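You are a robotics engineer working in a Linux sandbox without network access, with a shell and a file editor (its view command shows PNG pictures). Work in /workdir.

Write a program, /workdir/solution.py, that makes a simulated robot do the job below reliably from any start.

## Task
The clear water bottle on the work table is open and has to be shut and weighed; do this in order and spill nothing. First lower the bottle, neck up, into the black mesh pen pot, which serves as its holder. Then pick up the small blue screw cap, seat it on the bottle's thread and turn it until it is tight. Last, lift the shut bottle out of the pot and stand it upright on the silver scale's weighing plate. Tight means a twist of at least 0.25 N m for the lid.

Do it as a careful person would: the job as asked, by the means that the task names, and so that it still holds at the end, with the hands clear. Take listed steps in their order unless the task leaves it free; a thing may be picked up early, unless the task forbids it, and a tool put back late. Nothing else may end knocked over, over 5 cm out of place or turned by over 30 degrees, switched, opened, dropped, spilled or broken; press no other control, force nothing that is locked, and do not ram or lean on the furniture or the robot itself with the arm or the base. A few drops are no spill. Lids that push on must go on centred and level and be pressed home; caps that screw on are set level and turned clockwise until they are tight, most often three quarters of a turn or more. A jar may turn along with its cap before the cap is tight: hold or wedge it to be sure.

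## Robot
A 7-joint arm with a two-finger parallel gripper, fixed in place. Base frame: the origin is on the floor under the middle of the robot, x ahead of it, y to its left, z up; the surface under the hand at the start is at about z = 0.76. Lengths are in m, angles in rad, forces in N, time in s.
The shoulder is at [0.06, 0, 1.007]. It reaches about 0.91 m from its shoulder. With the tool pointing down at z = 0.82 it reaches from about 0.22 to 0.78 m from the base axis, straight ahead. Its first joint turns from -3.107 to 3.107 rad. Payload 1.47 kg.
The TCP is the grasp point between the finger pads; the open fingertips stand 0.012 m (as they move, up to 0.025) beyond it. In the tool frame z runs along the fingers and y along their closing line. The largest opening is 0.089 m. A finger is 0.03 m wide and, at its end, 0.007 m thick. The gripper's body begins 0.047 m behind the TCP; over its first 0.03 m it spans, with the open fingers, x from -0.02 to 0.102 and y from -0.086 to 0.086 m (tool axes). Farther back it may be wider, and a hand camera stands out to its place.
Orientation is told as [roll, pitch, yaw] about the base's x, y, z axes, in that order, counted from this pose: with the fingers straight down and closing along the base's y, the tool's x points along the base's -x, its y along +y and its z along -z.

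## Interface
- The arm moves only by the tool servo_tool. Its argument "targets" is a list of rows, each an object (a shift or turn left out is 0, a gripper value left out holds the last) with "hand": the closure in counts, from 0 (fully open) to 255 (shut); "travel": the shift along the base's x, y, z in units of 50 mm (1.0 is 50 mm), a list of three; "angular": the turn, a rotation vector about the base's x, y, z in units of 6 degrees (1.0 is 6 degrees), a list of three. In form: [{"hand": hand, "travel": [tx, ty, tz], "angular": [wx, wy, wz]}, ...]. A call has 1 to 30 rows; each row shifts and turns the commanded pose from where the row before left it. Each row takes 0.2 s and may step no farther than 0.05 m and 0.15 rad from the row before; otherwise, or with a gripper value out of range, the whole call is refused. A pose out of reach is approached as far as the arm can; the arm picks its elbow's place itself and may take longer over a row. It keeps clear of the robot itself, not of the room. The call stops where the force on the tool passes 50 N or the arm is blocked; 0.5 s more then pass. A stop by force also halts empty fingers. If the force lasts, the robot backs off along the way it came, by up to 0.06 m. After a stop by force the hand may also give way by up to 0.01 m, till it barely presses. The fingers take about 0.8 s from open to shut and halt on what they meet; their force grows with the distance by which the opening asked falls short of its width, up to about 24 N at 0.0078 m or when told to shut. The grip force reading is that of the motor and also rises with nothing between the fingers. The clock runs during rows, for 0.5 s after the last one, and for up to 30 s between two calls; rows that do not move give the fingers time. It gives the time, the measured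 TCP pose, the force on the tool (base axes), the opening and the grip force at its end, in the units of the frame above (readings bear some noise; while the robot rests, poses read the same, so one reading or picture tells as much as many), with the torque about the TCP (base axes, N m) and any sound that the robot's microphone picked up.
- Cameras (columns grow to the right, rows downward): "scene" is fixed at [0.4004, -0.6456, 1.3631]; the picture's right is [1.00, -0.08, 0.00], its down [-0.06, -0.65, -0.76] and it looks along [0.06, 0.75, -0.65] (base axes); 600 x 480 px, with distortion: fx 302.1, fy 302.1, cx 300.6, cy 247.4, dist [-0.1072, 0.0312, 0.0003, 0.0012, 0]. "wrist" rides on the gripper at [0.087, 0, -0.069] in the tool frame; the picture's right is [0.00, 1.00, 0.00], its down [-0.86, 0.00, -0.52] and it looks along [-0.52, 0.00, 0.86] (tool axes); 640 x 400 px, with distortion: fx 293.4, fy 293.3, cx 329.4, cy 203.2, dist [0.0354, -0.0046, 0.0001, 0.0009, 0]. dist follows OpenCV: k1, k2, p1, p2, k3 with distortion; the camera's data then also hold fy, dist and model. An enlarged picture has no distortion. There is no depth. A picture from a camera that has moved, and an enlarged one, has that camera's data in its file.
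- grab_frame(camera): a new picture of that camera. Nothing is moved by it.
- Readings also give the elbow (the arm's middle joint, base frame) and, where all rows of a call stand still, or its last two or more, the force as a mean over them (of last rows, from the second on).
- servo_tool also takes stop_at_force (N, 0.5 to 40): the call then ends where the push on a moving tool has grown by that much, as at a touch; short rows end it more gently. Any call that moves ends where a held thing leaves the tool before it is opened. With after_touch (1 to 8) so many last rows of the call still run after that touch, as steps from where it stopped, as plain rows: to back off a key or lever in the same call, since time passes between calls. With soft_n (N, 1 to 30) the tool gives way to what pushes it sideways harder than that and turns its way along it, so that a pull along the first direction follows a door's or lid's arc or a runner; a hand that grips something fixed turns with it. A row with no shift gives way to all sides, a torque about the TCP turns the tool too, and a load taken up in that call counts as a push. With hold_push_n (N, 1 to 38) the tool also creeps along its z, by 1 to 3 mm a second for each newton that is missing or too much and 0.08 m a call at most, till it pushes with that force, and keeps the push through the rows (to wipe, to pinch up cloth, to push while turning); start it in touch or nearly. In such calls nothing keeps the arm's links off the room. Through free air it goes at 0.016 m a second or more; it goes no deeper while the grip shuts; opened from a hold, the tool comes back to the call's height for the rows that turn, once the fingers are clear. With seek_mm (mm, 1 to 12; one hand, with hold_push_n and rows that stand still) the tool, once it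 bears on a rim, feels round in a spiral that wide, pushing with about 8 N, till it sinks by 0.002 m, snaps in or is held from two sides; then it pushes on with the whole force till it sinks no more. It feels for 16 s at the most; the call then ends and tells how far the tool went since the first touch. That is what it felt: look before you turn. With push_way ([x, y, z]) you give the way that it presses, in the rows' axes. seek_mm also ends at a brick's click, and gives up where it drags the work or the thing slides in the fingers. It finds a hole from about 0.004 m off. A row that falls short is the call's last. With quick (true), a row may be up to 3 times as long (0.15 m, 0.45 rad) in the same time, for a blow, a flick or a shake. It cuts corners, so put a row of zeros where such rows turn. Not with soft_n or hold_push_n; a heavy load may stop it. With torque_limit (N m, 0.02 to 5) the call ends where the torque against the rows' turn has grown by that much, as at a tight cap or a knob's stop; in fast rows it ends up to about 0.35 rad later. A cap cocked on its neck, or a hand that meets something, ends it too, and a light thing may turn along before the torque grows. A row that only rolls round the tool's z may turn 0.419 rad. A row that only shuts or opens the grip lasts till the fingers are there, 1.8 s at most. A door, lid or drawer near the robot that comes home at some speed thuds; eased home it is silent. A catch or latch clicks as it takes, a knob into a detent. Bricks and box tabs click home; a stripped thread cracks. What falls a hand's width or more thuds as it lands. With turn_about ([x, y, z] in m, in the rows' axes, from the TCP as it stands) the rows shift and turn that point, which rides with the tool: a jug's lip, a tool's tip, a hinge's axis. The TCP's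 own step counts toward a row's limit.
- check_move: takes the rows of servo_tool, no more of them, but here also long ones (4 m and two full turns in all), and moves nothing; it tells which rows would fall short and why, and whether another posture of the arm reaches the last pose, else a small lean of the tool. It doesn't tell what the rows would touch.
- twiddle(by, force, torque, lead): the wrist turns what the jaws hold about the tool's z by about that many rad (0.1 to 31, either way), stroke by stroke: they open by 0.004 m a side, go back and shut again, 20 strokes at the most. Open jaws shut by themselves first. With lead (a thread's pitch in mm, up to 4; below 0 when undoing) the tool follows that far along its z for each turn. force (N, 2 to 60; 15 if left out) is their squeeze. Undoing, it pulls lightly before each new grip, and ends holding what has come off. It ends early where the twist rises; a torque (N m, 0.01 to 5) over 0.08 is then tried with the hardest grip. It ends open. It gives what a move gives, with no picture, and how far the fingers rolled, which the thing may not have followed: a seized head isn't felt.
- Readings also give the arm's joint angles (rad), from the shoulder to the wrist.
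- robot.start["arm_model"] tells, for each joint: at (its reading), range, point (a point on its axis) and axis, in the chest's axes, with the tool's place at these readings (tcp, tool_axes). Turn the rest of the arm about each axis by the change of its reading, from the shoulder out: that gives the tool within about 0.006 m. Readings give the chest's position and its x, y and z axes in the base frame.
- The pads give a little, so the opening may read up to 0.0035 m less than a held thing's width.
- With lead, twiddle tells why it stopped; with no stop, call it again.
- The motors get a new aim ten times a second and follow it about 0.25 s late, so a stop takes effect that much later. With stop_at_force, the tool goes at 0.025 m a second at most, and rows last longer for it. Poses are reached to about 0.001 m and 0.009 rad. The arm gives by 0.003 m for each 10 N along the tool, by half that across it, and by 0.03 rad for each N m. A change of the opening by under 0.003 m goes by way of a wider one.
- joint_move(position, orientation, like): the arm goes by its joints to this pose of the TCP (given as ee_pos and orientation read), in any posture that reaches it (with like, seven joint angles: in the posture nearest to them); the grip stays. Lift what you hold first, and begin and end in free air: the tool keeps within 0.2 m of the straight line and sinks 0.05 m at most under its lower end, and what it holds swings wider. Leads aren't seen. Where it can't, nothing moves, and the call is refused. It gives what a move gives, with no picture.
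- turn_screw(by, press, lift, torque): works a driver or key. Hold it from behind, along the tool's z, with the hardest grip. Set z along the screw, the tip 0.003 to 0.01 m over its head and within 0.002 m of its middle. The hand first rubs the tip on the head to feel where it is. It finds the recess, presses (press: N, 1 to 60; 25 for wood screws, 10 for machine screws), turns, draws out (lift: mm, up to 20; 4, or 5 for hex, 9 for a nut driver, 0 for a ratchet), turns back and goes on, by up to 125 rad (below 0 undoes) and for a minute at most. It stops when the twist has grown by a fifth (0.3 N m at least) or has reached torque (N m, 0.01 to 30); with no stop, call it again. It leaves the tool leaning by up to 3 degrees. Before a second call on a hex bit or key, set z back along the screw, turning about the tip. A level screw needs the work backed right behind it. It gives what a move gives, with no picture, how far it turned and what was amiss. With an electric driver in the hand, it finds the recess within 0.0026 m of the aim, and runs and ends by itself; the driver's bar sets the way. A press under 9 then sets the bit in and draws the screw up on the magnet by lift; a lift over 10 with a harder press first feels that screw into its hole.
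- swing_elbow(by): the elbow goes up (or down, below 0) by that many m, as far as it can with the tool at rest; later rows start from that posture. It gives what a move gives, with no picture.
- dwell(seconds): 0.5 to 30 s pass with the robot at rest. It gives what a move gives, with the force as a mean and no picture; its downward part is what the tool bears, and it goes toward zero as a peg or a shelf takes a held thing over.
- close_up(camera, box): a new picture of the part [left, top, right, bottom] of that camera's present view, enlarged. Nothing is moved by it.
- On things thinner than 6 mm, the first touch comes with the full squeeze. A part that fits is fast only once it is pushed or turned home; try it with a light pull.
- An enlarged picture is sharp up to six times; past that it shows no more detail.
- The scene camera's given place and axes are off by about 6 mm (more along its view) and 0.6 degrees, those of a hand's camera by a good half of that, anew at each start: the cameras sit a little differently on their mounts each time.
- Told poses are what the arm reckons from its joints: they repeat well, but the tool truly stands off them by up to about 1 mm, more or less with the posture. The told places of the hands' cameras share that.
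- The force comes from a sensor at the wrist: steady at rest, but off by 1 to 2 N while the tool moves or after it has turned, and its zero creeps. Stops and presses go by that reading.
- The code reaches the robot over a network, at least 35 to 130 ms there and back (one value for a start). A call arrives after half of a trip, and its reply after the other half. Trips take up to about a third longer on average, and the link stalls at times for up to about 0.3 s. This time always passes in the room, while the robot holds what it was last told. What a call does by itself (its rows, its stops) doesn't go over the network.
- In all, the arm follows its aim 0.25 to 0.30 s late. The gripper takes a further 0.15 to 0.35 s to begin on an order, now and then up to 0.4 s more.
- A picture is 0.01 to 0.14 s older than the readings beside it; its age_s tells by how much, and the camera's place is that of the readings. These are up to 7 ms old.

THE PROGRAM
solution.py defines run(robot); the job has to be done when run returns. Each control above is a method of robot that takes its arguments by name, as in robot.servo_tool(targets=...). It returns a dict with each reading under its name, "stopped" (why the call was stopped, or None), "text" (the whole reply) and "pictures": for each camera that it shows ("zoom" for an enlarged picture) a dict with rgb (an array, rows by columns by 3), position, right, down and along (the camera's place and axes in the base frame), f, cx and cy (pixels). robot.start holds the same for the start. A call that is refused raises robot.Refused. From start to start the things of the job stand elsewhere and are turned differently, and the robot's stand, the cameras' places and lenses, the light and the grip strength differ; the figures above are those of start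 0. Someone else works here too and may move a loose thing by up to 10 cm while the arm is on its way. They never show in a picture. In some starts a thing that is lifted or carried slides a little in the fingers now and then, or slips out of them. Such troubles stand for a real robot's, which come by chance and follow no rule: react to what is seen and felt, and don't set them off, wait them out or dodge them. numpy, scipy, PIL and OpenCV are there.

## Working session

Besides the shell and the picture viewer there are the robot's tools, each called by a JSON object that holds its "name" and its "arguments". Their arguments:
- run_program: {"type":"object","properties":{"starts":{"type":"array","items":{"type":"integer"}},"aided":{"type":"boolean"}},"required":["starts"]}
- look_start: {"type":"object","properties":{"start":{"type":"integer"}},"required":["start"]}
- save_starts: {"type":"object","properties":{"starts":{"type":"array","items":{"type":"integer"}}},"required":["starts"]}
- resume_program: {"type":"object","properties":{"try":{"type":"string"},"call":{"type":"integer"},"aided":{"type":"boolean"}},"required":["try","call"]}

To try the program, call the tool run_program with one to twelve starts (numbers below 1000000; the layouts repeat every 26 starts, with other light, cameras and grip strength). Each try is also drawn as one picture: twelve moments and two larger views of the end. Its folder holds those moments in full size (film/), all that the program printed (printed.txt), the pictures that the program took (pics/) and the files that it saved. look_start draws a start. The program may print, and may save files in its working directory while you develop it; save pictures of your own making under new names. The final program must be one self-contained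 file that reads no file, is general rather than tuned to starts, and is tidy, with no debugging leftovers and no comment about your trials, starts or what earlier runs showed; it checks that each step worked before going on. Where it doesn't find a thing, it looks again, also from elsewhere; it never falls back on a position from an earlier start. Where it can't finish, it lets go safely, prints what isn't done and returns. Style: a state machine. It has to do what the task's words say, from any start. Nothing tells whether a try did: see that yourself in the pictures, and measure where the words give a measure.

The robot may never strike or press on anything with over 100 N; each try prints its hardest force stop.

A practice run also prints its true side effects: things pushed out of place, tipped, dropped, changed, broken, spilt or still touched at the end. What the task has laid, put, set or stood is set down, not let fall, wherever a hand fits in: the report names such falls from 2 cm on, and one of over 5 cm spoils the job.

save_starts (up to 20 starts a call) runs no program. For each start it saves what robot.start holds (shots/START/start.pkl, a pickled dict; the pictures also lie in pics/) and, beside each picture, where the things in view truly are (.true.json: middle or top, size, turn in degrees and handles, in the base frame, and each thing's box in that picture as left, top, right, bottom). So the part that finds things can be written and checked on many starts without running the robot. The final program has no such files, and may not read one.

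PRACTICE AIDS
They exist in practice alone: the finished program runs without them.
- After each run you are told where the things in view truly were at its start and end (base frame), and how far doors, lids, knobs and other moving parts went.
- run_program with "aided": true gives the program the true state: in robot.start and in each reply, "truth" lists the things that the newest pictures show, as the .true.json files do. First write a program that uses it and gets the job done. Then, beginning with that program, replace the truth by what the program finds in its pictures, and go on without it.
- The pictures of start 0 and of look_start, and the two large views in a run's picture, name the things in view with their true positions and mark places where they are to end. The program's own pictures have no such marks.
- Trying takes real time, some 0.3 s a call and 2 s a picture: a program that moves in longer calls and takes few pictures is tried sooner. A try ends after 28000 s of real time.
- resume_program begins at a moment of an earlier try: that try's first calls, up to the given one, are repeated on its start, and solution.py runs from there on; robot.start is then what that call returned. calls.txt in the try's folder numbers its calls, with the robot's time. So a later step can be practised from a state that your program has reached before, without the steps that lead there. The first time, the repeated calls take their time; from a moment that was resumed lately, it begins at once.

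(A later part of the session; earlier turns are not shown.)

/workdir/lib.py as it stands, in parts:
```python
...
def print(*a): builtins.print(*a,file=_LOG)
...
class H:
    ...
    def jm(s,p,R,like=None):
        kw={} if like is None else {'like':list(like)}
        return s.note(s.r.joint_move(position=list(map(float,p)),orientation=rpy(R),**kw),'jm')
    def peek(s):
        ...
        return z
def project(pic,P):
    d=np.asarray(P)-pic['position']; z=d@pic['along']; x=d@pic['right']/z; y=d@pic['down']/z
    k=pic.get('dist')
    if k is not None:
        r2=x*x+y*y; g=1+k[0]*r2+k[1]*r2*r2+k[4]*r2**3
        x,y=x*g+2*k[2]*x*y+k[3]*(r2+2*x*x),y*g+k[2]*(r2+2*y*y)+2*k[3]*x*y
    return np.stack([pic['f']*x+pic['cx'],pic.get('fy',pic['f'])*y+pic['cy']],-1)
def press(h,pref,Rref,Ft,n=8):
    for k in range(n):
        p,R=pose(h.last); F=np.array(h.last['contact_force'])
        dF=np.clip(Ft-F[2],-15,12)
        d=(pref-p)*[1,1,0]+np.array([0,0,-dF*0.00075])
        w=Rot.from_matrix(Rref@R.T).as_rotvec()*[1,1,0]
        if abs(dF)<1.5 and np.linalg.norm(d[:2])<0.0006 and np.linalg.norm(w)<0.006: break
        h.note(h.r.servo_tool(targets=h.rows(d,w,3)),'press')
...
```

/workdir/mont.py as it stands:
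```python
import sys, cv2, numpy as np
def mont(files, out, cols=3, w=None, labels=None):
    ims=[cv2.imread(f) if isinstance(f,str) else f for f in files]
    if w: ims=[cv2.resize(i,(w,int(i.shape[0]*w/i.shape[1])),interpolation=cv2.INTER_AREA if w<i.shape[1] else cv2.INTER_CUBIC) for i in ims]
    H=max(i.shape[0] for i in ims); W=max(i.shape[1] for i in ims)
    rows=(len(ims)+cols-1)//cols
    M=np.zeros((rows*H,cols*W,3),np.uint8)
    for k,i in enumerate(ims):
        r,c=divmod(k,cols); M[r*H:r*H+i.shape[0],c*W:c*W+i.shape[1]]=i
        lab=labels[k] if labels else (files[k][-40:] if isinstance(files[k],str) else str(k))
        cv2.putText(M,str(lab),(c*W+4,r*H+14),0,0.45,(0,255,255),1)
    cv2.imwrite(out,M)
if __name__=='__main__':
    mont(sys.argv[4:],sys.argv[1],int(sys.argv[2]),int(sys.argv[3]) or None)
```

View /workdir/v/a.png

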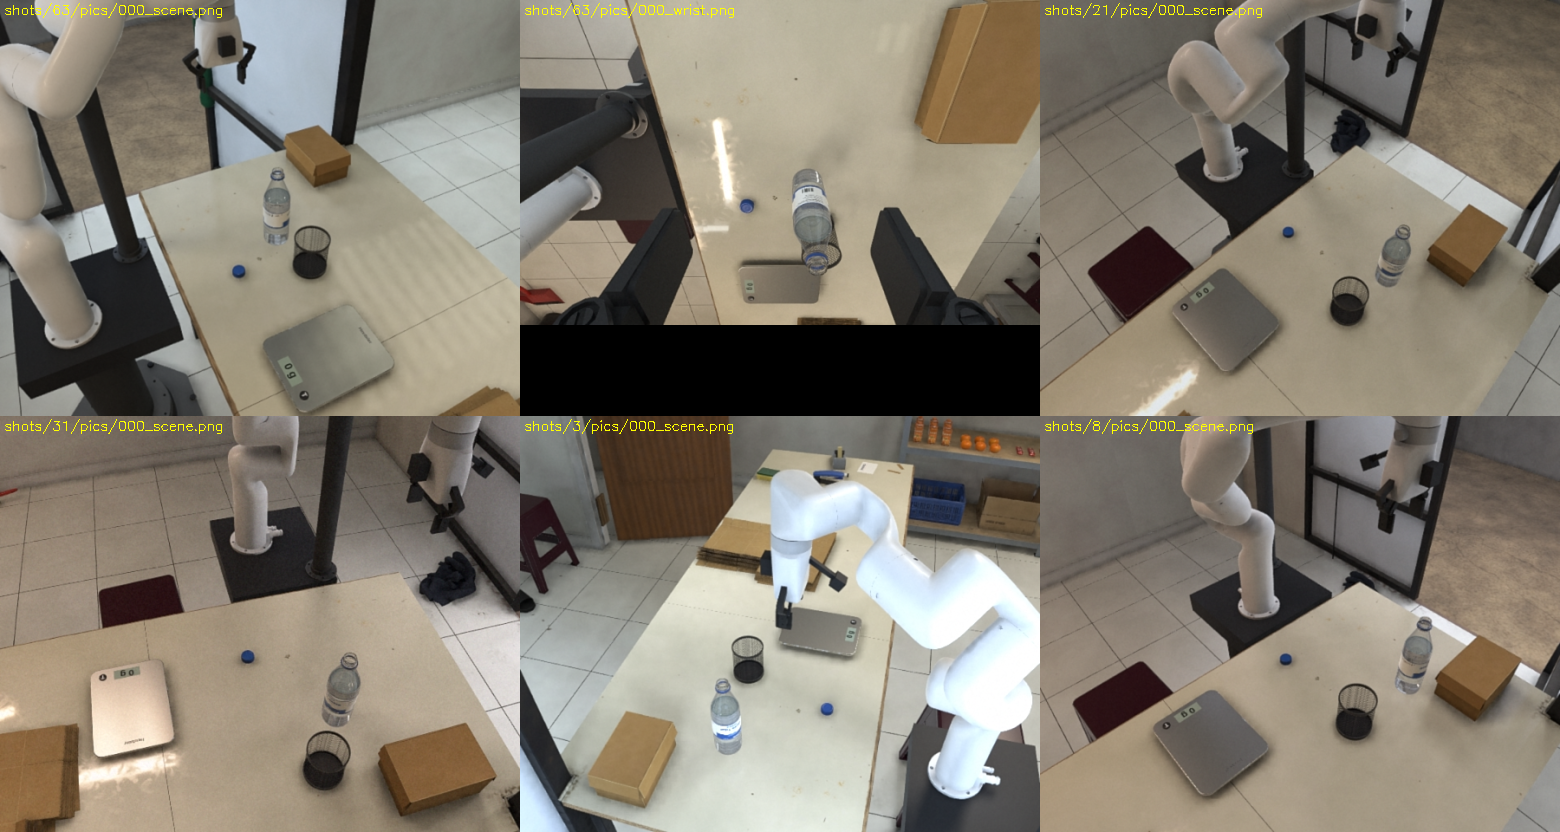

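```bash
cd /workdir && cat > data.py <<'EOF'
import pickle,glob,json,numpy as np
def runs(pat='0[12][90]_start*'):
    out={}
    for f in sorted(glob.glob(f'runs/{pat}/data.pkl')):
        d=pickle.load(open(f,'rb')); t=d[-1]['truth']
        T={k:np.array(t[n].get('centre',t[n].get('top'))[:2]) for k,n in dict(bottle='water bottle',pot='pen pot',cap='lid',scale='kitchen scale pan').items()}
        T['yaw']=t['kitchen scale pan']['yaw']
        out[f.split('/')[1]]=(d,T)
    return out
def shots():
    out={}
    for s in range(40):
        th={}
        for ss in (s%26,s%26+26,s):
            if ss>39: continue
            for c in ('scene','wrist'):
                for t in json.load(open(f'shots/{ss}/pics/000_{c}.true.json'))['things']: th[t['name']]=t
        T={k:np.array(th[n].get('centre',th[n].get('top'))[:2]) for k,n in dict(bottle='water bottle',pot='pen pot',scale='kitchen scale pan').items()}
        T['yaw']=y=th['kitchen scale pan']['yaw']; y=np.radians(y)
        T['cap']=T['scale']+np.array([[np.cos(y),-np.sin(y)],[np.sin(y),np.cos(y)]])@[-.28,-.088]
        out[s]=(pickle.load(open(f'shots/{s}/start.pkl','rb'))['pictures'],T)
    return out
EOF
cat > t1.py <<'EOF'
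from data import *
import cv2
from mont import mont
exec(open('lib.py').read().split('class H')[0].split('_LOG')[0]); src=open('lib.py').read(); exec(src[src.index('def project'):src.index('def press(')])
R=runs(); ims=[]
def side(pic,xy,s=0.0004):
    d=xy-pic['position'][:2]; d/=np.linalg.norm(d); t=np.array([d[1],-d[0]])
    u,z=np.meshgrid(np.arange(-.06,.06,s),np.arange(1.0,.74,-s))
    uv=project(pic,np.dstack([xy[0]+u*t[0],xy[1]+u*t[1],z])).astype(np.float32)
    im=cv2.remap(pic['rgb'][...,::-1].copy(),uv[...,0],uv[...,1],cv2.INTER_CUBIC)
    for zz in np.arange(.76,1.0,.02): y=int((1-zz)/s); cv2.line(im,(0,y),(20,y),(0,255,0)); cv2.putText(im,f'{zz:.2f}',(22,y+4),0,.35,(0,255,0))
    return im
import json
for f,xy in (('runs/004_start0/pics/009_zoom',(.528,.033)),('runs/004_start0/pics/007_zoom',(.528,.033))):
    j=json.load(open(f+'.json')); print(j.keys()); pic={k:np.array(v) if isinstance(v,list) else v for k,v in j.items()}; pic['rgb']=cv2.imread(f+'.png')[...,::-1]
    ims.append(side(pic,np.array(xy)))
S=shots()
for s in (5,7,21):
    ims.append(side(S[s][0]['scene'],S[s][1]['bottle']))
mont(ims,'v/a.png',5)
EOF
python t1.py; cat runs/004_start0/pics/009_zoom.json
```

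```text
dict_keys(['position', 'right', 'down', 'along', 'f', 'cx', 'cy', 'age_s'])
dict_keys(['position', 'right', 'down', 'along', 'f', 'cx', 'cy', 'age_s'])
{"position": [0.4004, -0.6456, 1.3631], "right": [0.9964, -0.0843, 0.0], "down": [-0.055, -0.6505, -0.7575], "along": [0.0639, 0.7548, -0.6529], "f": 1587.0, "cx": 164.7, "cy": 433.2, "age_s": 0.099}
```

View /workdir/v/a.png

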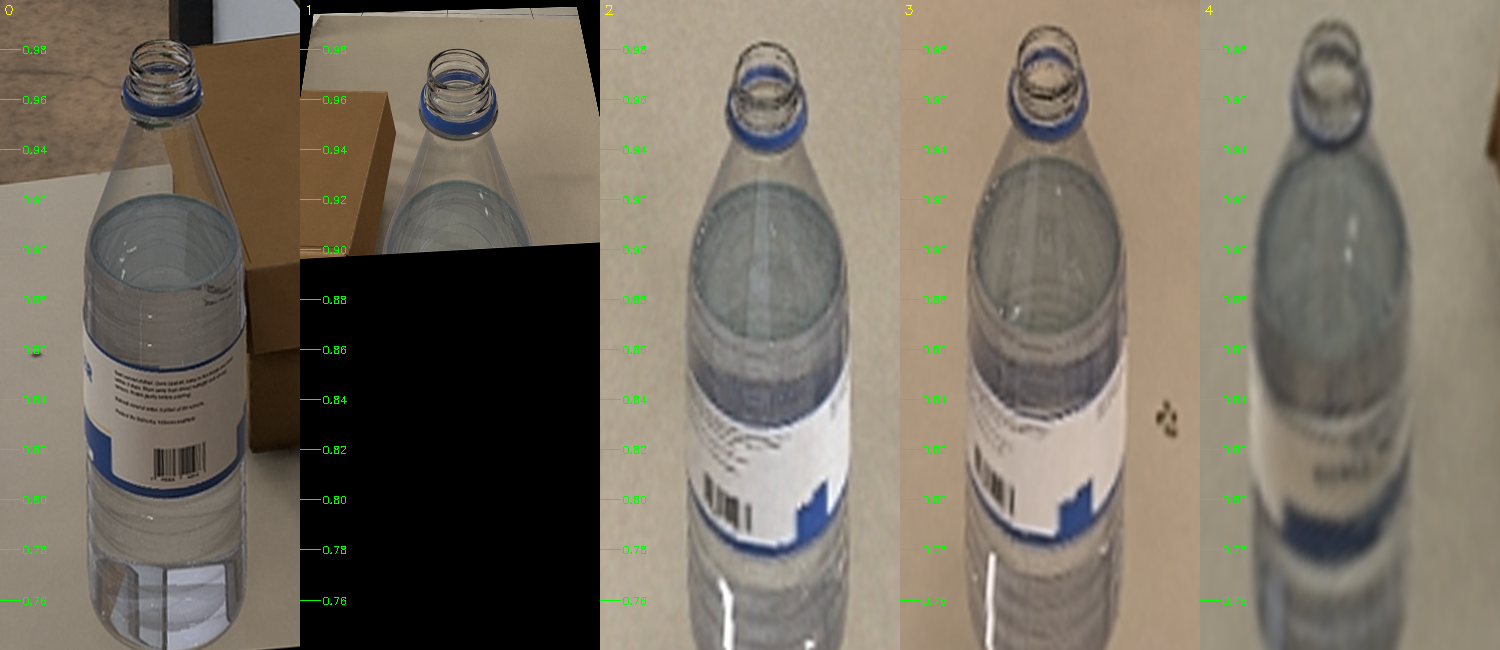

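```bash
cd /workdir && cat > t2.py <<'EOF'
from data import *
import cv2
from mont import mont
src=open('lib.py').read(); exec(src[src.index('def project'):src.index('def press(')])
R=runs(); ims=[]; lab=[]
def top(pic,xy,yaw,s=0.001):
    y=np.radians(yaw); u,v=np.meshgrid(np.arange(-.13,.13,s),np.arange(.13,-.17,-s))
    uv=project(pic,np.dstack([xy[0]+u*np.cos(y)-v*np.sin(y),xy[1]+u*np.sin(y)+v*np.cos(y),u*0+.778])).astype(np.float32)
    return cv2.remap(pic['rgb'][...,::-1].copy(),uv[...,0],uv[...,1],cv2.INTER_CUBIC)
for n,(d,T) in R.items():
    for e in d:
        if e['tag']=='scale': ims.append(top(e['pic'],T['scale'],T['yaw'])); lab.append(n[-2:])
for n,(d,T) in list(R.items())[:11]:
    e=[e for e in d if e['tag']=='over'][1]; ims.append(top(e['pic'],T['scale'],T['yaw'])); lab.append(n[-2:]+'o')
mont(ims,'v/a.png',6,None,lab)
EOF
python t2.py
```

```text
(no output)
```

View /workdir/v/a.png

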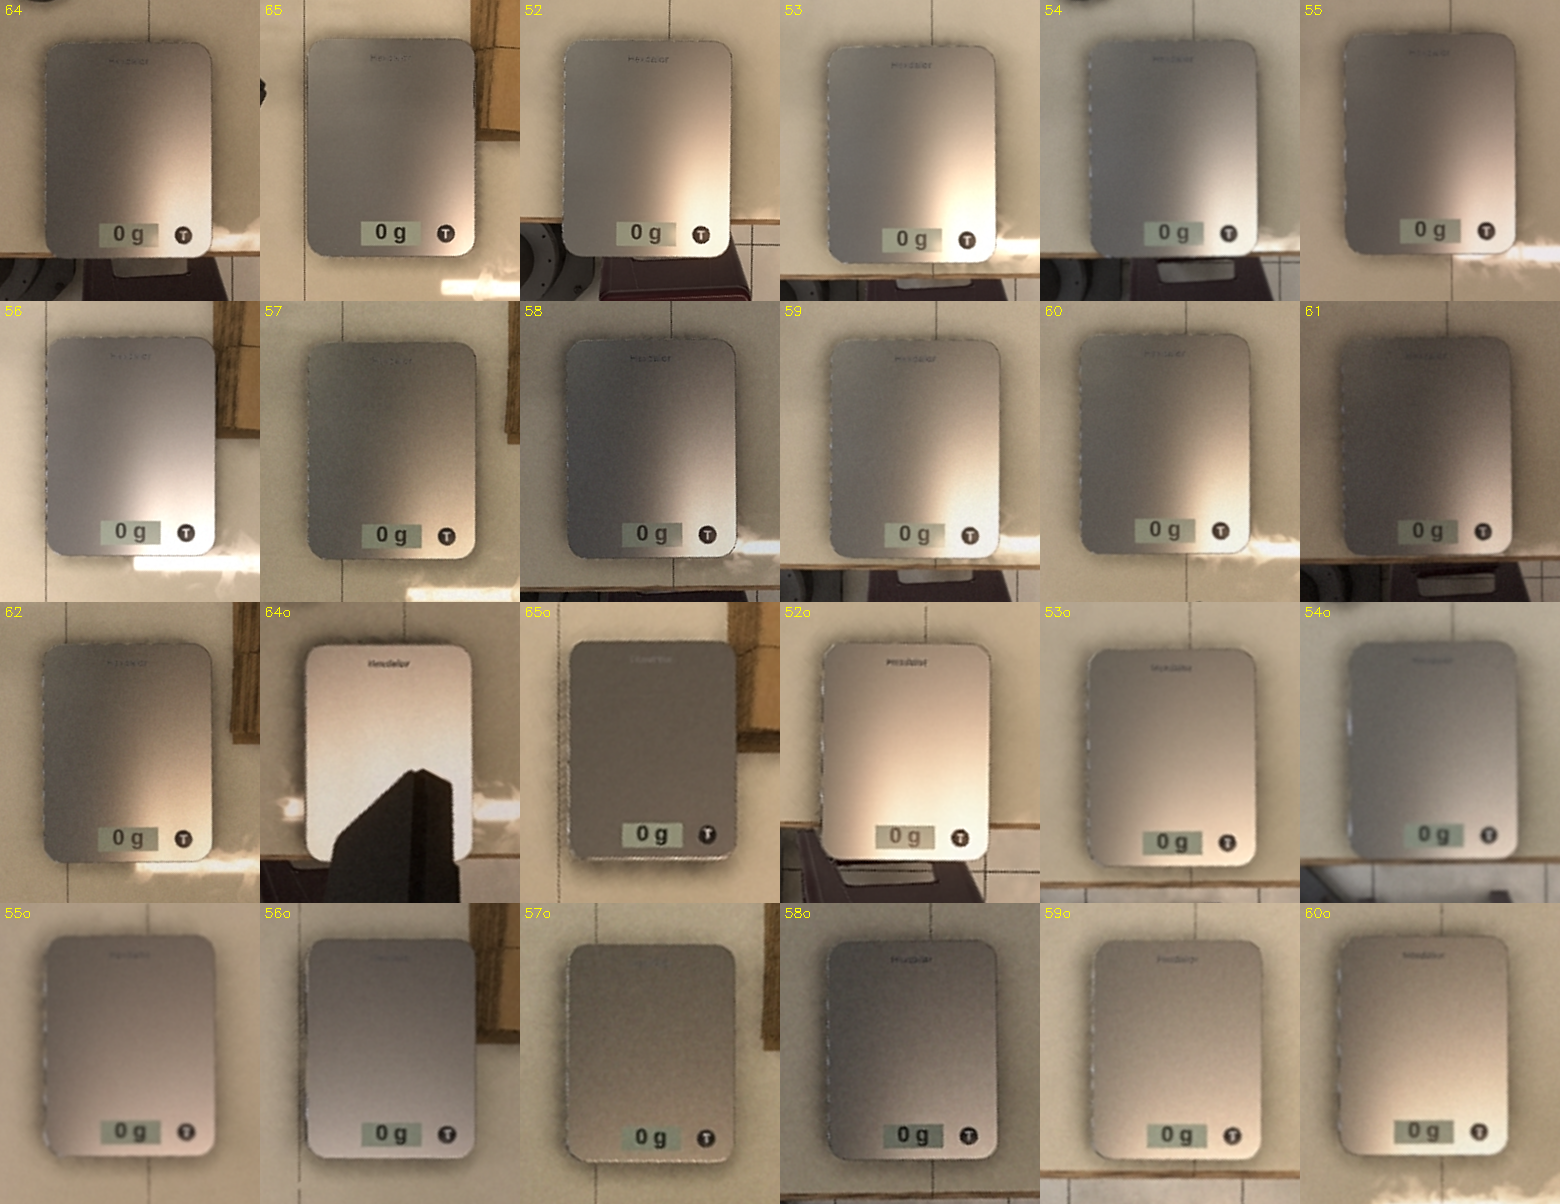

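```bash
cd /workdir && cat > see.py <<'EOF'
import cv2
import numpy as np
from scipy.optimize import least_squares
from scipy.spatial.transform import Rotation

UP = np.array([0.0, 0.0, 1.0])
SHOULDER = np.array([0.06, 0.0, 1.007])
TABLE = 0.76

class View:
    def __init__(self, picture, mount=np.zeros(6)):
        self.told_position = np.array(picture["position"], float)
        self.told_axes = np.array([picture[k] for k in ("right", "down", "along")], float)
        self.focal = np.array([picture["f"], picture.get("fy", picture["f"])], float)
        self.middle = np.array([picture["cx"], picture["cy"]], float)
        self.lens = picture.get("dist")
        self.remount(mount)
        red, green, blue = np.log(picture["rgb"].astype(np.float32) + 12).transpose(2, 0, 1)
        self.size = np.array(red.shape[::-1])
        self.light = (red + green + blue) / 3
        self.blue = blue - red
        self.green = green - red
        for image in (self.light, self.blue, self.green):
            image -= np.median(image)

    def remount(self, mount):
        self.position = self.told_position + mount[:3] @ self.told_axes
        self.axes = Rotation.from_rotvec(mount[3:]).as_matrix() @ self.told_axes

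    def project(self, points):
        seen = (points - self.position) @ self.axes.T
        depth = np.maximum(seen[..., 2], 1e-3)
        x, y = np.clip(seen[..., 0] / depth, -1.6, 1.6), np.clip(seen[..., 1] / depth, -1.6, 1.6)
        if self.lens is not None:
            k1, k2, p1, p2, k3 = self.lens
            r2 = x * x + y * y
            gain = 1 + r2 * (k1 + r2 * (k2 + r2 * k3))
            x, y = (x * gain + 2 * p1 * x * y + p2 * (r2 + 2 * x * x),
                    y * gain + 2 * p2 * x * y + p1 * (r2 + 2 * y * y))
        return np.stack([x, y], -1) * self.focal + self.middle

    def shows(self, points, margin=0):
        pixels = self.project(points)
        return np.all((pixels > margin) & (pixels < self.size - 1 - margin), -1)

def sample(image, pixels):
    return cv2.remap(image, pixels.astype(np.float32), None, cv2.INTER_LINEAR, borderMode=cv2.BORDER_REPLICATE)

class Plan:
    STEP = 0.002
    def __init__(self, view, around, reach):
        self.view = view
        ticks = np.arange(-reach, reach, self.STEP)
        self.xy = (np.dstack(np.meshgrid(ticks, ticks)) + around[:2]).astype(np.float32)
        self.pixels = {}
    def points(self, height):
        return np.dstack([self.xy, np.full(self.xy.shape[:2], TABLE + height, np.float32)])
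    def lay(self, image, height):
        if height not in self.pixels:
            self.pixels[height] = self.view.project(self.points(height))
        return sample(image, self.pixels[height])
    def band(self, laid, inner, outer):
        n = int(outer / self.STEP) + 1
        radius = np.hypot(*np.mgrid[-n:n + 1, -n:n + 1]) * self.STEP
        kernel = np.clip(np.minimum(radius - inner, outer - radius) / self.STEP + 0.5, 0, 1) if inner else np.clip((outer - radius) / self.STEP + 0.5, 0, 1)
        return cv2.filter2D(laid, -1, (kernel / kernel.sum()).astype(np.float32), borderType=cv2.BORDER_REPLICATE)
    def contrast(self, image, height, inside, outside):
        laid = self.lay(image, height)
        return np.maximum(self.band(laid, *inside) - self.band(laid, *outside), 0)
    def peaks(self, score, height, count):
        score = score * self.view.shows(self.points(height), 4)
        top = (score >= cv2.dilate(score, np.ones((15, 15)))) & (score > 0)
        order = np.argsort(-score[top])[:count]
        return [(float(s), xy.astype(float)) for s, xy in zip(score[top][order], self.xy[top][order])]

def spot_cap(plan):
    blue = np.clip(plan.view.blue, 0.2, 1.0)
    return plan.peaks(plan.contrast(blue, 0.010, (0, 0.014), (0.022, 0.032)), 0.010, 4)

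def spot_bottle(plan, lift=0.0):
    v = plan.view
    ring = plan.contrast(np.clip(v.blue, 0, 0.7), 0.197, (0.0125, 0.0165), (0.019, 0.023))
    water = plan.contrast(np.clip(v.blue, -0.1, 0.25), 0.138, (0, 0.028), (0.035, 0.045))
    streaks = np.minimum(np.abs(v.light - cv2.GaussianBlur(v.light, (0, 0), 1.5)), 0.1)
    neck = plan.contrast(streaks, 0.207, (0.008, 0.016), (0.020, 0.028))
    return plan.peaks(np.cbrt(ring * water * neck), 0.197, 4)

def spot_pot(plan):
    dark = np.clip(-plan.view.light, 0, 1.0)
    floor = plan.contrast(dark, 0.004, (0, 0.034), (0.046, 0.056))
    rim = plan.contrast(dark, 0.096, (0.037, 0.040), (0.043, 0.047))
    return plan.peaks(np.sqrt(floor * rim), 0.05, 4)

def spot_scale(plan):
    v = plan.view
    button = plan.contrast(-v.light, 0.018, (0, 0.008), (0.012, 0.017))
    found = []
    turns = np.radians(np.arange(0, 360, 2))
    across = np.stack([np.cos(turns), np.sin(turns), 0 * turns], -1)[:, None]
    along = np.cross(UP, across)
    soft_green = cv2.GaussianBlur(v.green, (0, 0), 1.0)
    soft_light = cv2.GaussianBlur(v.light, (0, 0), 0.7)
    for darkness, xy in plan.peaks(button, 0.018, 40):
        pan = np.append(xy, TABLE + 0.018) - 0.055 * across + 0.104 * along
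        def at(image, x, y):
            x, y = np.broadcast_arrays(x, y)
            return sample(image, v.project(pan + x[:, None] * across + y[:, None] * along))
        xs = np.linspace(-0.024, 0.024, 9)
        display = at(soft_green, xs, -0.104).mean(1) - np.maximum(at(soft_green, xs, -0.082).mean(1), at(soft_green, np.array([-0.055, -0.045]), -0.104).mean(1))
        xs, ys = np.linspace(-0.06, 0.06, 12), np.linspace(-0.105, 0.07, 12)
        sides = []
        for x, y, nx, ny in ((0.084, ys, 1, 0), (-0.084, ys, 1, 0), (xs, 0.091, 0, 1), (xs, -0.127, 0, 1)):
            profile = np.stack([at(soft_light, x + nx * k, y + ny * k) for k in (-0.006, -0.002, 0.002, 0.006)])
            sides.append(np.minimum(np.ptp(profile, axis=0), 0.2).mean(1))
        rough = np.abs(np.diff(at(soft_light, np.linspace(-0.06, 0.06, 13), np.linspace(-0.07, 0.05, 13)), 2)).mean(1)
        edges = np.maximum(np.mean(sides, 0) - 2 * rough, 0)
        score = np.cbrt(min(darkness, 0.5) * np.clip(display, 0, 0.12) * edges)
        best = score.argmax()
        found.append((float(score[best]), pan[best, 0, :2]))
    return sorted(found, key=lambda c: -c[0])[:4]
EOF
cat > t3.py <<'EOF'
from data import *
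from see import *
import time,sys
R=runs(); S=shots()
V=[(n[-2:]+f'o{i}',e['pic'],T) for n,(d,T) in R.items() for i,e in enumerate([e for e in d if e['tag']=='over'])]
if 'scene' in sys.argv: V=[(f's{s}',p['scene'],T) for s,(p,T) in S.items()]
if 'wrist' in sys.argv: V=[(f'w{s}',p['wrist'],T) for s,(p,T) in S.items()]
H=dict(cap=.01,bottle=.197,pot=.05,scale=.018)
t0=time.time()
for n,pic,T in V:
    v=View(pic); pl=Plan(v,SHOULDER,.95); s=f'{n:5s}'
    for k,f in dict(cap=spot_cap,bottle=spot_bottle,pot=spot_pot,scale=spot_scale).items():
        c=f(pl); vis=v.shows(np.append(T[k],TABLE+H[k]),6)
        tol=.015 if n[0] not in 's' else .035
        good=[a for a,xy in c if np.linalg.norm(xy-T[k])<tol]; bad=[a for a,xy in c if np.linalg.norm(xy-T[k])>=tol]
        g=max(good,default=0); b=max(bad,default=0)
        s+=f" | {k[:3]} {g:.3f}/{b:.3f}"+(' ' if g>1.3*b else ('~' if g>b else '!') if vis else '.')
    print(s)
print((time.time()-t0)/len(V))
EOF
python t3.py
```

```text
64o0  | cap 0.422/0.038  | bot 0.095/0.054  | pot 0.601/0.361  | sca 0.000/0.111!
64o1  | cap 0.743/0.054  | bot 0.063/0.055~ | pot 0.657/0.429  | sca 0.097/0.160!
64o2  | cap 0.757/0.028  | bot 0.000/0.052. | pot 0.696/0.306  | sca 0.171/0.170~
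65o0  | cap 0.736/0.212  | bot 0.101/0.075  | pot 0.685/0.341  | sca 0.214/0.119 
65o1  | cap 0.754/0.007  | bot 0.000/0.038. | pot 0.719/0.237  | sca 0.000/0.184!
65o2  | cap 0.000/0.003. | bot 0.000/0.030. | pot 0.000/0.246. | sca 0.000/0.094.
65o3  | cap 0.000/0.001. | bot 0.000/0.028. | pot 0.000/0.225. | sca 0.000/0.164.
52o0  | cap 0.552/0.111  | bot 0.096/0.049  | pot 0.660/0.396  | sca 0.000/0.145!
52o1  | cap 0.762/0.094  | bot 0.113/0.059  | pot 0.697/0.255  | sca 0.000/0.135!
52o2  | cap 0.729/0.044  | bot 0.092/0.063  | pot 0.658/0.400  | sca 0.000/0.131!
53o0  | cap 0.466/0.095  | bot 0.090/0.067  | pot 0.685/0.357  | sca 0.000/0.108!
53o1  | cap 0.748/0.215  | bot 0.103/0.066  | pot 0.670/0.292  | sca 0.196/0.115 
53o2  | cap 0.705/0.055  | bot 0.088/0.067  | pot 0.667/0.353  | sca 0.000/0.151!
54o0  | cap 0.348/0.146  | bot 0.000/0.042. | pot 0.655/0.231  | sca 0.171/0.149~
54o1  | cap 0.736/0.093  | bot 0.081/0.058  | pot 0.643/0.310  | sca 0.194/0.113 
54o2  | cap 0.702/0.043  | bot 0.084/0.061  | pot 0.620/0.334  | sca 0.115/0.129!
55o0  | cap 0.739/0.126  | bot 0.084/0.056  | pot 0.640/0.241  | sca 0.192/0.120 
55o1  | cap 0.734/0.094  | bot 0.085/0.064  | pot 0.629/0.316  | sca 0.200/0.111 
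55o2  | cap 0.687/0.037  | bot 0.078/0.067~ | pot 0.614/0.348  | sca 0.000/0.150!
56o0  | cap 0.720/0.080  | bot 0.095/0.067  | pot 0.620/0.240  | sca 0.201/0.175~
56o1  | cap 0.729/0.081  | bot 0.087/0.071~ | pot 0.659/0.251  | sca 0.201/0.116 
56o2  | cap 0.650/0.029  | bot 0.084/0.072~ | pot 0.552/0.385  | sca 0.180/0.137 
57o0  | cap 0.711/0.154  | bot 0.085/0.068~ | pot 0.674/0.258  | sca 0.217/0.137 
57o1  | cap 0.742/0.193  | bot 0.098/0.068  | pot 0.670/0.246  | sca 0.208/0.121 
57o2  | cap 0.719/0.060  | bot 0.080/0.067~ | pot 0.675/0.244  | sca 0.217/0.112 
58o0  | cap 0.769/0.080  | bot 0.101/0.048  | pot 0.682/0.248  | sca 0.179/0.091 
58o1  | cap 0.769/0.063  | bot 0.103/0.062  | pot 0.676/0.263  | sca 0.183/0.103 
58o2  | cap 0.738/0.069  | bot 0.096/0.070  | pot 0.665/0.288  | sca 0.093/0.139!
59o0  | cap 0.748/0.100  | bot 0.080/0.071~ | pot 0.623/0.262  | sca 0.200/0.087 
59o1  | cap 0.743/0.075  | bot 0.083/0.071~ | pot 0.629/0.268  | sca 0.209/0.151 
59o2  | cap 0.700/0.049  | bot 0.076/0.067~ | pot 0.626/0.282  | sca 0.000/0.114!
60o0  | cap 0.276/0.241~ | bot 0.087/0.039  | pot 0.649/0.295  | sca 0.000/0.114!
60o1  | cap 0.741/0.099  | bot 0.107/0.062  | pot 0.623/0.317  | sca 0.161/0.104 
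60o2  | cap 0.647/0.057  | bot 0.086/0.065  | pot 0.640/0.380  | sca 0.000/0.092!
61o0  | cap 0.736/0.326  | bot 0.093/0.058  | pot 0.616/0.243  | sca 0.176/0.113 
61o1  | cap 0.730/0.290  | bot 0.087/0.060  | pot 0.623/0.248  | sca 0.184/0.092 
61o2  | cap 0.698/0.058  | bot 0.082/0.063  | pot 0.610/0.327  | sca 0.000/0.086!
62o0  | cap 0.504/0.044  | bot 0.082/0.065~ | pot 0.641/0.359  | sca 0.213/0.107 
62o1  | cap 0.733/0.115  | bot 0.095/0.070  | pot 0.664/0.349  | sca 0.212/0.160 
62o2  | cap 0.619/0.059  | bot 0.080/0.068~ | pot 0.651/0.393  | sca 0.200/0.090 
1.1064303934574127
```

```bash
cd /workdir && python t3.py scene; cat > t4.py <<'EOF'
from data import *
from see import *
from mont import mont
R=runs(); ims=[];lab=[]
V=[(n[-2:]+f'o{i}',e['pic'],T) for n,(d,T) in R.items() for i,e in enumerate([e for e in d if e['tag']=='over'])]
for n,pic,T in V[7::2][:16]:
    v=View(pic); pl=Plan(v,SHOULDER,.95); c=spot_bottle(pl)
    bad=[(a,xy) for a,xy in c if np.linalg.norm(xy-T['bottle'])>=.015][0]
    for a,xy in ((0,T['bottle']),bad):
        u=v.project(np.append(xy,.957)); im=cv2.getRectSubPix(pic['rgb'][...,::-1].copy(),(66,66),tuple(map(float,u)))
        ims.append(cv2.resize(im,None,fx=3,fy=3,interpolation=cv2.INTER_CUBIC)); lab.append(f'{n} {a:.3f}')
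mont(ims,'v/a.png',8,None,lab)
EOF
python t4.py
```

```text
s0    | cap 0.705/0.190  | bot 0.064/0.041  | pot 0.613/0.396  | sca 0.000/0.149!
s1    | cap 0.753/0.086  | bot 0.082/0.039  | pot 0.668/0.244  | sca 0.215/0.167~
s2    | cap 0.739/0.097  | bot 0.072/0.038  | pot 0.670/0.377  | sca 0.000/0.112!
s3    | cap 0.745/0.362  | bot 0.087/0.069~ | pot 0.659/0.313  | sca 0.127/0.156!
s4    | cap 0.430/0.077  | bot 0.084/0.052  | pot 0.621/0.350  | sca 0.192/0.129 
s5    | cap 0.582/0.212  | bot 0.132/0.073  | pot 0.690/0.374  | sca 0.172/0.110 
s6    | cap 0.420/0.130  | bot 0.082/0.062  | pot 0.626/0.293  | sca 0.112/0.147!
s7    | cap 0.547/0.203  | bot 0.114/0.065  | pot 0.683/0.306  | sca 0.183/0.179~
s8    | cap 0.737/0.133  | bot 0.080/0.041  | pot 0.668/0.308  | sca 0.000/0.115!
s9    | cap 0.726/0.289  | bot 0.081/0.074~ | pot 0.579/0.328  | sca 0.000/0.138!
s10   | cap 0.631/0.147  | bot 0.074/0.045  | pot 0.618/0.282  | sca 0.186/0.107 
s11   | cap 0.746/0.236  | bot 0.102/0.064  | pot 0.715/0.304  | sca 0.155/0.143~
s12   | cap 0.731/0.205  | bot 0.080/0.045  | pot 0.639/0.369  | sca 0.000/0.106!
s13   | cap 0.627/0.333  | bot 0.054/0.053~ | pot 0.704/0.314  | sca 0.000/0.145!
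s14   | cap 0.739/0.254  | bot 0.062/0.049~ | pot 0.659/0.291  | sca 0.000/0.141!
s15   | cap 0.785/0.290  | bot 0.125/0.063  | pot 0.723/0.218  | sca 0.197/0.140 
s16   | cap 0.737/0.319  | bot 0.082/0.056  | pot 0.638/0.301  | sca 0.207/0.149 
s17   | cap 0.725/0.343  | bot 0.096/0.058  | pot 0.692/0.365  | sca 0.168/0.163~
s18   | cap 0.715/0.076  | bot 0.091/0.047  | pot 0.620/0.318  | sca 0.174/0.105 
s19   | cap 0.772/0.270  | bot 0.100/0.049  | pot 0.668/0.287  | sca 0.210/0.143 
s20   | cap 0.754/0.140  | bot 0.109/0.038  | pot 0.669/0.342  | sca 0.212/0.112 
s21   | cap 0.740/0.081  | bot 0.072/0.044  | pot 0.660/0.325  | sca 0.000/0.108!
s22   | cap 0.726/0.067  | bot 0.089/0.042  | pot 0.653/0.303  | sca 0.208/0.148 
s23   | cap 0.705/0.204  | bot 0.067/0.055~ | pot 0.609/0.359  | sca 0.137/0.136~
s24   | cap 0.712/0.222  | bot 0.081/0.071~ | pot 0.654/0.330  | sca 0.000/0.160!
s25   | cap 0.623/0.357  | bot 0.000/0.041! | pot 0.000/0.567! | sca 0.000/0.124!
s26   | cap 0.772/0.371  | bot 0.084/0.044  | pot 0.551/0.353  | sca 0.000/0.100!
s27   | cap 0.739/0.105  | bot 0.067/0.037  | pot 0.657/0.245  | sca 0.185/0.087 
s28   | cap 0.759/0.076  | bot 0.088/0.039  | pot 0.612/0.365  | sca 0.196/0.141 
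s29   | cap 0.776/0.258  | bot 0.103/0.074  | pot 0.692/0.318  | sca 0.196/0.141 
s30   | cap 0.744/0.206  | bot 0.075/0.042  | pot 0.621/0.307  | sca 0.000/0.108!
s31   | cap 0.739/0.105  | bot 0.076/0.041  | pot 0.672/0.330  | sca 0.211/0.100 
s32   | cap 0.552/0.128  | bot 0.063/0.058~ | pot 0.635/0.361  | sca 0.137/0.126~
s33   | cap 0.771/0.099  | bot 0.090/0.041  | pot 0.680/0.374  | sca 0.184/0.131 
s34   | cap 0.737/0.058  | bot 0.093/0.037  | pot 0.638/0.364  | sca 0.190/0.114 
s35   | cap 0.682/0.170  | bot 0.057/0.055~ | pot 0.591/0.273  | sca 0.000/0.117!
s36   | cap 0.722/0.191  | bot 0.080/0.054  | pot 0.669/0.308  | sca 0.000/0.150!
s37   | cap 0.763/0.453  | bot 0.087/0.067  | pot 0.628/0.289  | sca 0.000/0.138!
s38   | cap 0.739/0.267  | bot 0.077/0.055  | pot 0.692/0.359  | sca 0.000/0.178!
s39   | cap 0.747/0.407  | bot 0.102/0.051  | pot 0.651/0.293  | sca 0.000/0.138!
1.1893282592296601
```

View /workdir/v/a.png

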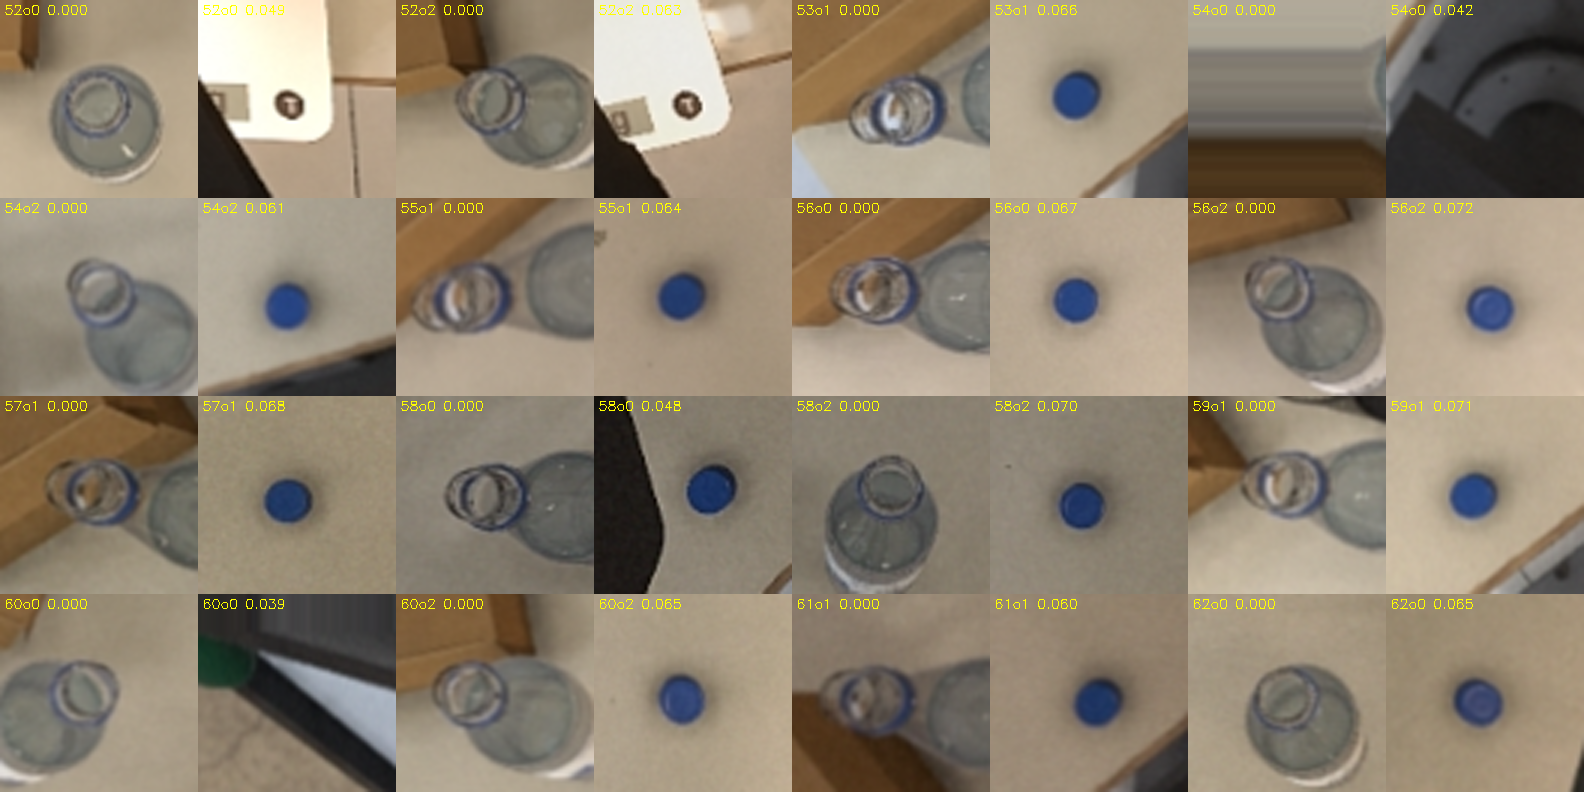

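```bash
cd /workdir && python - <<'EOF'
s=open('see.py').read()
s=s.replace("""    ring = plan.contrast(np.clip(v.blue, 0, 0.7), 0.197, (0.0125, 0.0165), (0.019, 0.023))
""","""    ring = plan.contrast(np.clip(v.blue, 0, 0.7), 0.197, (0.0125, 0.0165), (0.019, 0.023), (0, 0.008))
""")
s=s.replace("""    def contrast(self, image, height, inside, outside):
        laid = self.lay(image, height)
        return np.maximum(self.band(laid, *inside) - self.band(laid, *outside), 0)
""","""    def contrast(self, image, height, inside, *others):
        laid = self.lay(image, height)
        return np.maximum(self.band(laid, *inside) - np.max([self.band(laid, *o) for o in others], 0), 0)
""")
s=s[:s.index('def spot_scale')]+'''def spot_scale(plan):
    v = plan.view
    light = cv2.GaussianBlur(plan.lay(v.light, 0.018), (0, 0), 1.0)
    rough = np.minimum(cv2.morphologyEx(light, cv2.MORPH_GRADIENT, np.ones((4, 4))), 0.2)
    green = cv2.GaussianBlur(plan.lay(v.green, 0.018), (0, 0), 2.5)
    greenish = plan.contrast(v.green, 0.018, (0, 0.012), (0.032, 0.040))
    seeds = np.array([xy for _, xy in plan.peaks(greenish, 0.018, 25)]).reshape(-1, 2)
    turn, slide = (g.ravel() for g in np.meshgrid(np.radians(np.arange(0, 360, 3)), np.arange(-0.018, 0.02, 0.004)))
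    across = np.stack([np.cos(turn), np.sin(turn)], -1)[:, None]
    along = across[..., ::-1] * [-1, 1]
    found = []
    for seed in seeds:
        pan = seed + slide[:, None, None] * across + 0.104 * along
        def mean(image, x, y):
            x, y = (np.reshape(c, (-1, 1)) for c in np.broadcast_arrays(x, y))
            return sample(image, (pan + x * across + y * along - plan.xy[0, 0]) / plan.STEP).mean(1)
        row, column, short = np.linspace(-0.06, 0.06, 12), np.linspace(-0.105, 0.07, 12), np.linspace(-0.022, 0.022, 6)
        display = mean(green, short, -0.104) - np.maximum(mean(green, short, -0.078), mean(green, [-0.06, -0.05], -0.104))
        sides = np.sort([mean(rough, 0.084, column), mean(rough, -0.084, column), mean(rough, row, 0.091), mean(rough, row, -0.127)], 0)
        plate = mean(rough, row[:, None], row[::2])
        button = mean(rough, [0.049, 0.055, 0.061, 0.055], [-0.104, -0.098, -0.104, -0.110])
        cues = np.clip([display, sides[:3].mean(0) - plate, button - plate], 0, [[0.1], [1], [1]])
        score = np.cbrt(cues.prod(0))
        found.append((float(score.max()), pan[score.argmax(), 0]))
    return sorted(found, key=lambda c: -c[0])[:4]
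'''
open('see.py','w').write(s)
s=open('t3.py').read()
s=s.replace("for k,f in dict(cap=spot_cap,bottle=spot_bottle,pot=spot_pot,scale=spot_scale).items():","for k,f in dict(bottle=spot_bottle,scale=spot_scale).items():").replace("    print(s)\n","    print(s,end='\\n' if (j:=j+1)%3==0 else '  ||  ')\n").replace("t0=time.time()","t0=time.time(); j=0")
open('t3.py','w').write(s)
EOF
python t3.py; python t3.py scene
```

```text
64o0  | bot 0.084/0.022  | sca 0.000/0.072!  ||  64o1  | bot 0.044/0.028  | sca 0.000/0.103!  ||  64o2  | bot 0.000/0.025. | sca 0.104/0.102~
65o0  | bot 0.101/0.031  | sca 0.143/0.081   ||  65o1  | bot 0.000/0.033. | sca 0.146/0.094   ||  65o2  | bot 0.000/0.018. | sca 0.117/0.063 
65o3  | bot 0.000/0.028. | sca 0.000/0.105.  ||  52o0  | bot 0.090/0.049  | sca 0.000/0.089!  ||  52o1  | bot 0.112/0.053  | sca 0.000/0.082!
52o2  | bot 0.068/0.063~ | sca 0.000/0.083!  ||  53o0  | bot 0.073/0.026  | sca 0.000/0.074!  ||  53o1  | bot 0.096/0.056  | sca 0.113/0.096~
53o2  | bot 0.072/0.050  | sca 0.000/0.108!  ||  54o0  | bot 0.000/0.026. | sca 0.109/0.093~  ||  54o1  | bot 0.079/0.038  | sca 0.117/0.106~
54o2  | bot 0.075/0.037  | sca 0.000/0.099!  ||  55o0  | bot 0.081/0.036  | sca 0.122/0.079   ||  55o1  | bot 0.082/0.028  | sca 0.117/0.093~
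55o2  | bot 0.064/0.044  | sca 0.000/0.104!  ||  56o0  | bot 0.095/0.035  | sca 0.131/0.088   ||  56o1  | bot 0.087/0.036  | sca 0.128/0.073 
56o2  | bot 0.066/0.030  | sca 0.106/0.079   ||  57o0  | bot 0.081/0.032  | sca 0.143/0.091   ||  57o1  | bot 0.098/0.040  | sca 0.130/0.080 
57o2  | bot 0.079/0.032  | sca 0.141/0.086   ||  58o0  | bot 0.101/0.036  | sca 0.109/0.097~  ||  58o1  | bot 0.099/0.026  | sca 0.110/0.086~
58o2  | bot 0.078/0.029  | sca 0.000/0.099!  ||  59o0  | bot 0.080/0.040  | sca 0.113/0.094~  ||  59o1  | bot 0.083/0.031  | sca 0.112/0.093~
59o2  | bot 0.063/0.049  | sca 0.000/0.111!  ||  60o0  | bot 0.069/0.028  | sca 0.000/0.078!  ||  60o1  | bot 0.101/0.043  | sca 0.091/0.056 
60o2  | bot 0.061/0.053~ | sca 0.000/0.081!  ||  61o0  | bot 0.089/0.037  | sca 0.109/0.099~  ||  61o1  | bot 0.084/0.038  | sca 0.100/0.091~
61o2  | bot 0.076/0.028  | sca 0.000/0.102!  ||  62o0  | bot 0.069/0.024  | sca 0.131/0.088   ||  62o1  | bot 0.087/0.041  | sca 0.130/0.077 
62o2  | bot 0.063/0.027  | sca 0.116/0.086   ||  0.7985303938388825
s0    | bot 0.060/0.041  | sca 0.116/0.098~  ||  s1    | bot 0.082/0.027  | sca 0.114/0.096~  ||  s2    | bot 0.070/0.032  | sca 0.000/0.086!
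s3    | bot 0.087/0.039  | sca 0.138/0.085   ||  s4    | bot 0.073/0.045  | sca 0.118/0.078   ||  s5    | bot 0.129/0.039  | sca 0.119/0.077 
s6    | bot 0.082/0.043  | sca 0.067/0.071!  ||  s7    | bot 0.112/0.034  | sca 0.117/0.119!  ||  s8    | bot 0.080/0.036  | sca 0.097/0.066 
s9    | bot 0.075/0.033  | sca 0.080/0.098!  ||  s10   | bot 0.074/0.036  | sca 0.108/0.057   ||  s11   | bot 0.096/0.042  | sca 0.102/0.085~
s12   | bot 0.079/0.037  | sca 0.000/0.094!  ||  s13   | bot 0.054/0.053~ | sca 0.129/0.066   ||  s14   | bot 0.062/0.031  | sca 0.000/0.089!
s15   | bot 0.124/0.046  | sca 0.146/0.091   ||  s16   | bot 0.082/0.050  | sca 0.134/0.101   ||  s17   | bot 0.094/0.050  | sca 0.113/0.088~
s18   | bot 0.090/0.036  | sca 0.000/0.063!  ||  s19   | bot 0.100/0.039  | sca 0.146/0.077   ||  s20   | bot 0.103/0.031  | sca 0.141/0.067 
s21   | bot 0.072/0.044  | sca 0.111/0.080   ||  s22   | bot 0.088/0.036  | sca 0.117/0.090   ||  s23   | bot 0.052/0.054! | sca 0.096/0.079~
s24   | bot 0.074/0.052  | sca 0.000/0.085!  ||  s25   | bot 0.026/0.038! | sca 0.128/0.112~  ||  s26   | bot 0.084/0.041  | sca 0.137/0.079 
s27   | bot 0.063/0.034  | sca 0.000/0.089!  ||  s28   | bot 0.073/0.030  | sca 0.082/0.093!  ||  s29   | bot 0.103/0.039  | sca 0.143/0.095 
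s30   | bot 0.073/0.038  | sca 0.111/0.081   ||  s31   | bot 0.075/0.029  | sca 0.139/0.070   ||  s32   | bot 0.063/0.056~ | sca 0.000/0.111!
s33   | bot 0.090/0.041  | sca 0.084/0.089!  ||  s34   | bot 0.093/0.037  | sca 0.129/0.084   ||  s35   | bot 0.052/0.044~ | sca 0.000/0.091!
s36   | bot 0.080/0.034  | sca 0.125/0.093   ||  s37   | bot 0.086/0.065  | sca 0.093/0.105!  ||  s38   | bot 0.074/0.055  | sca 0.105/0.091~
s39   | bot 0.101/0.046  | sca 0.124/0.090   ||  0.8066844880580902
```

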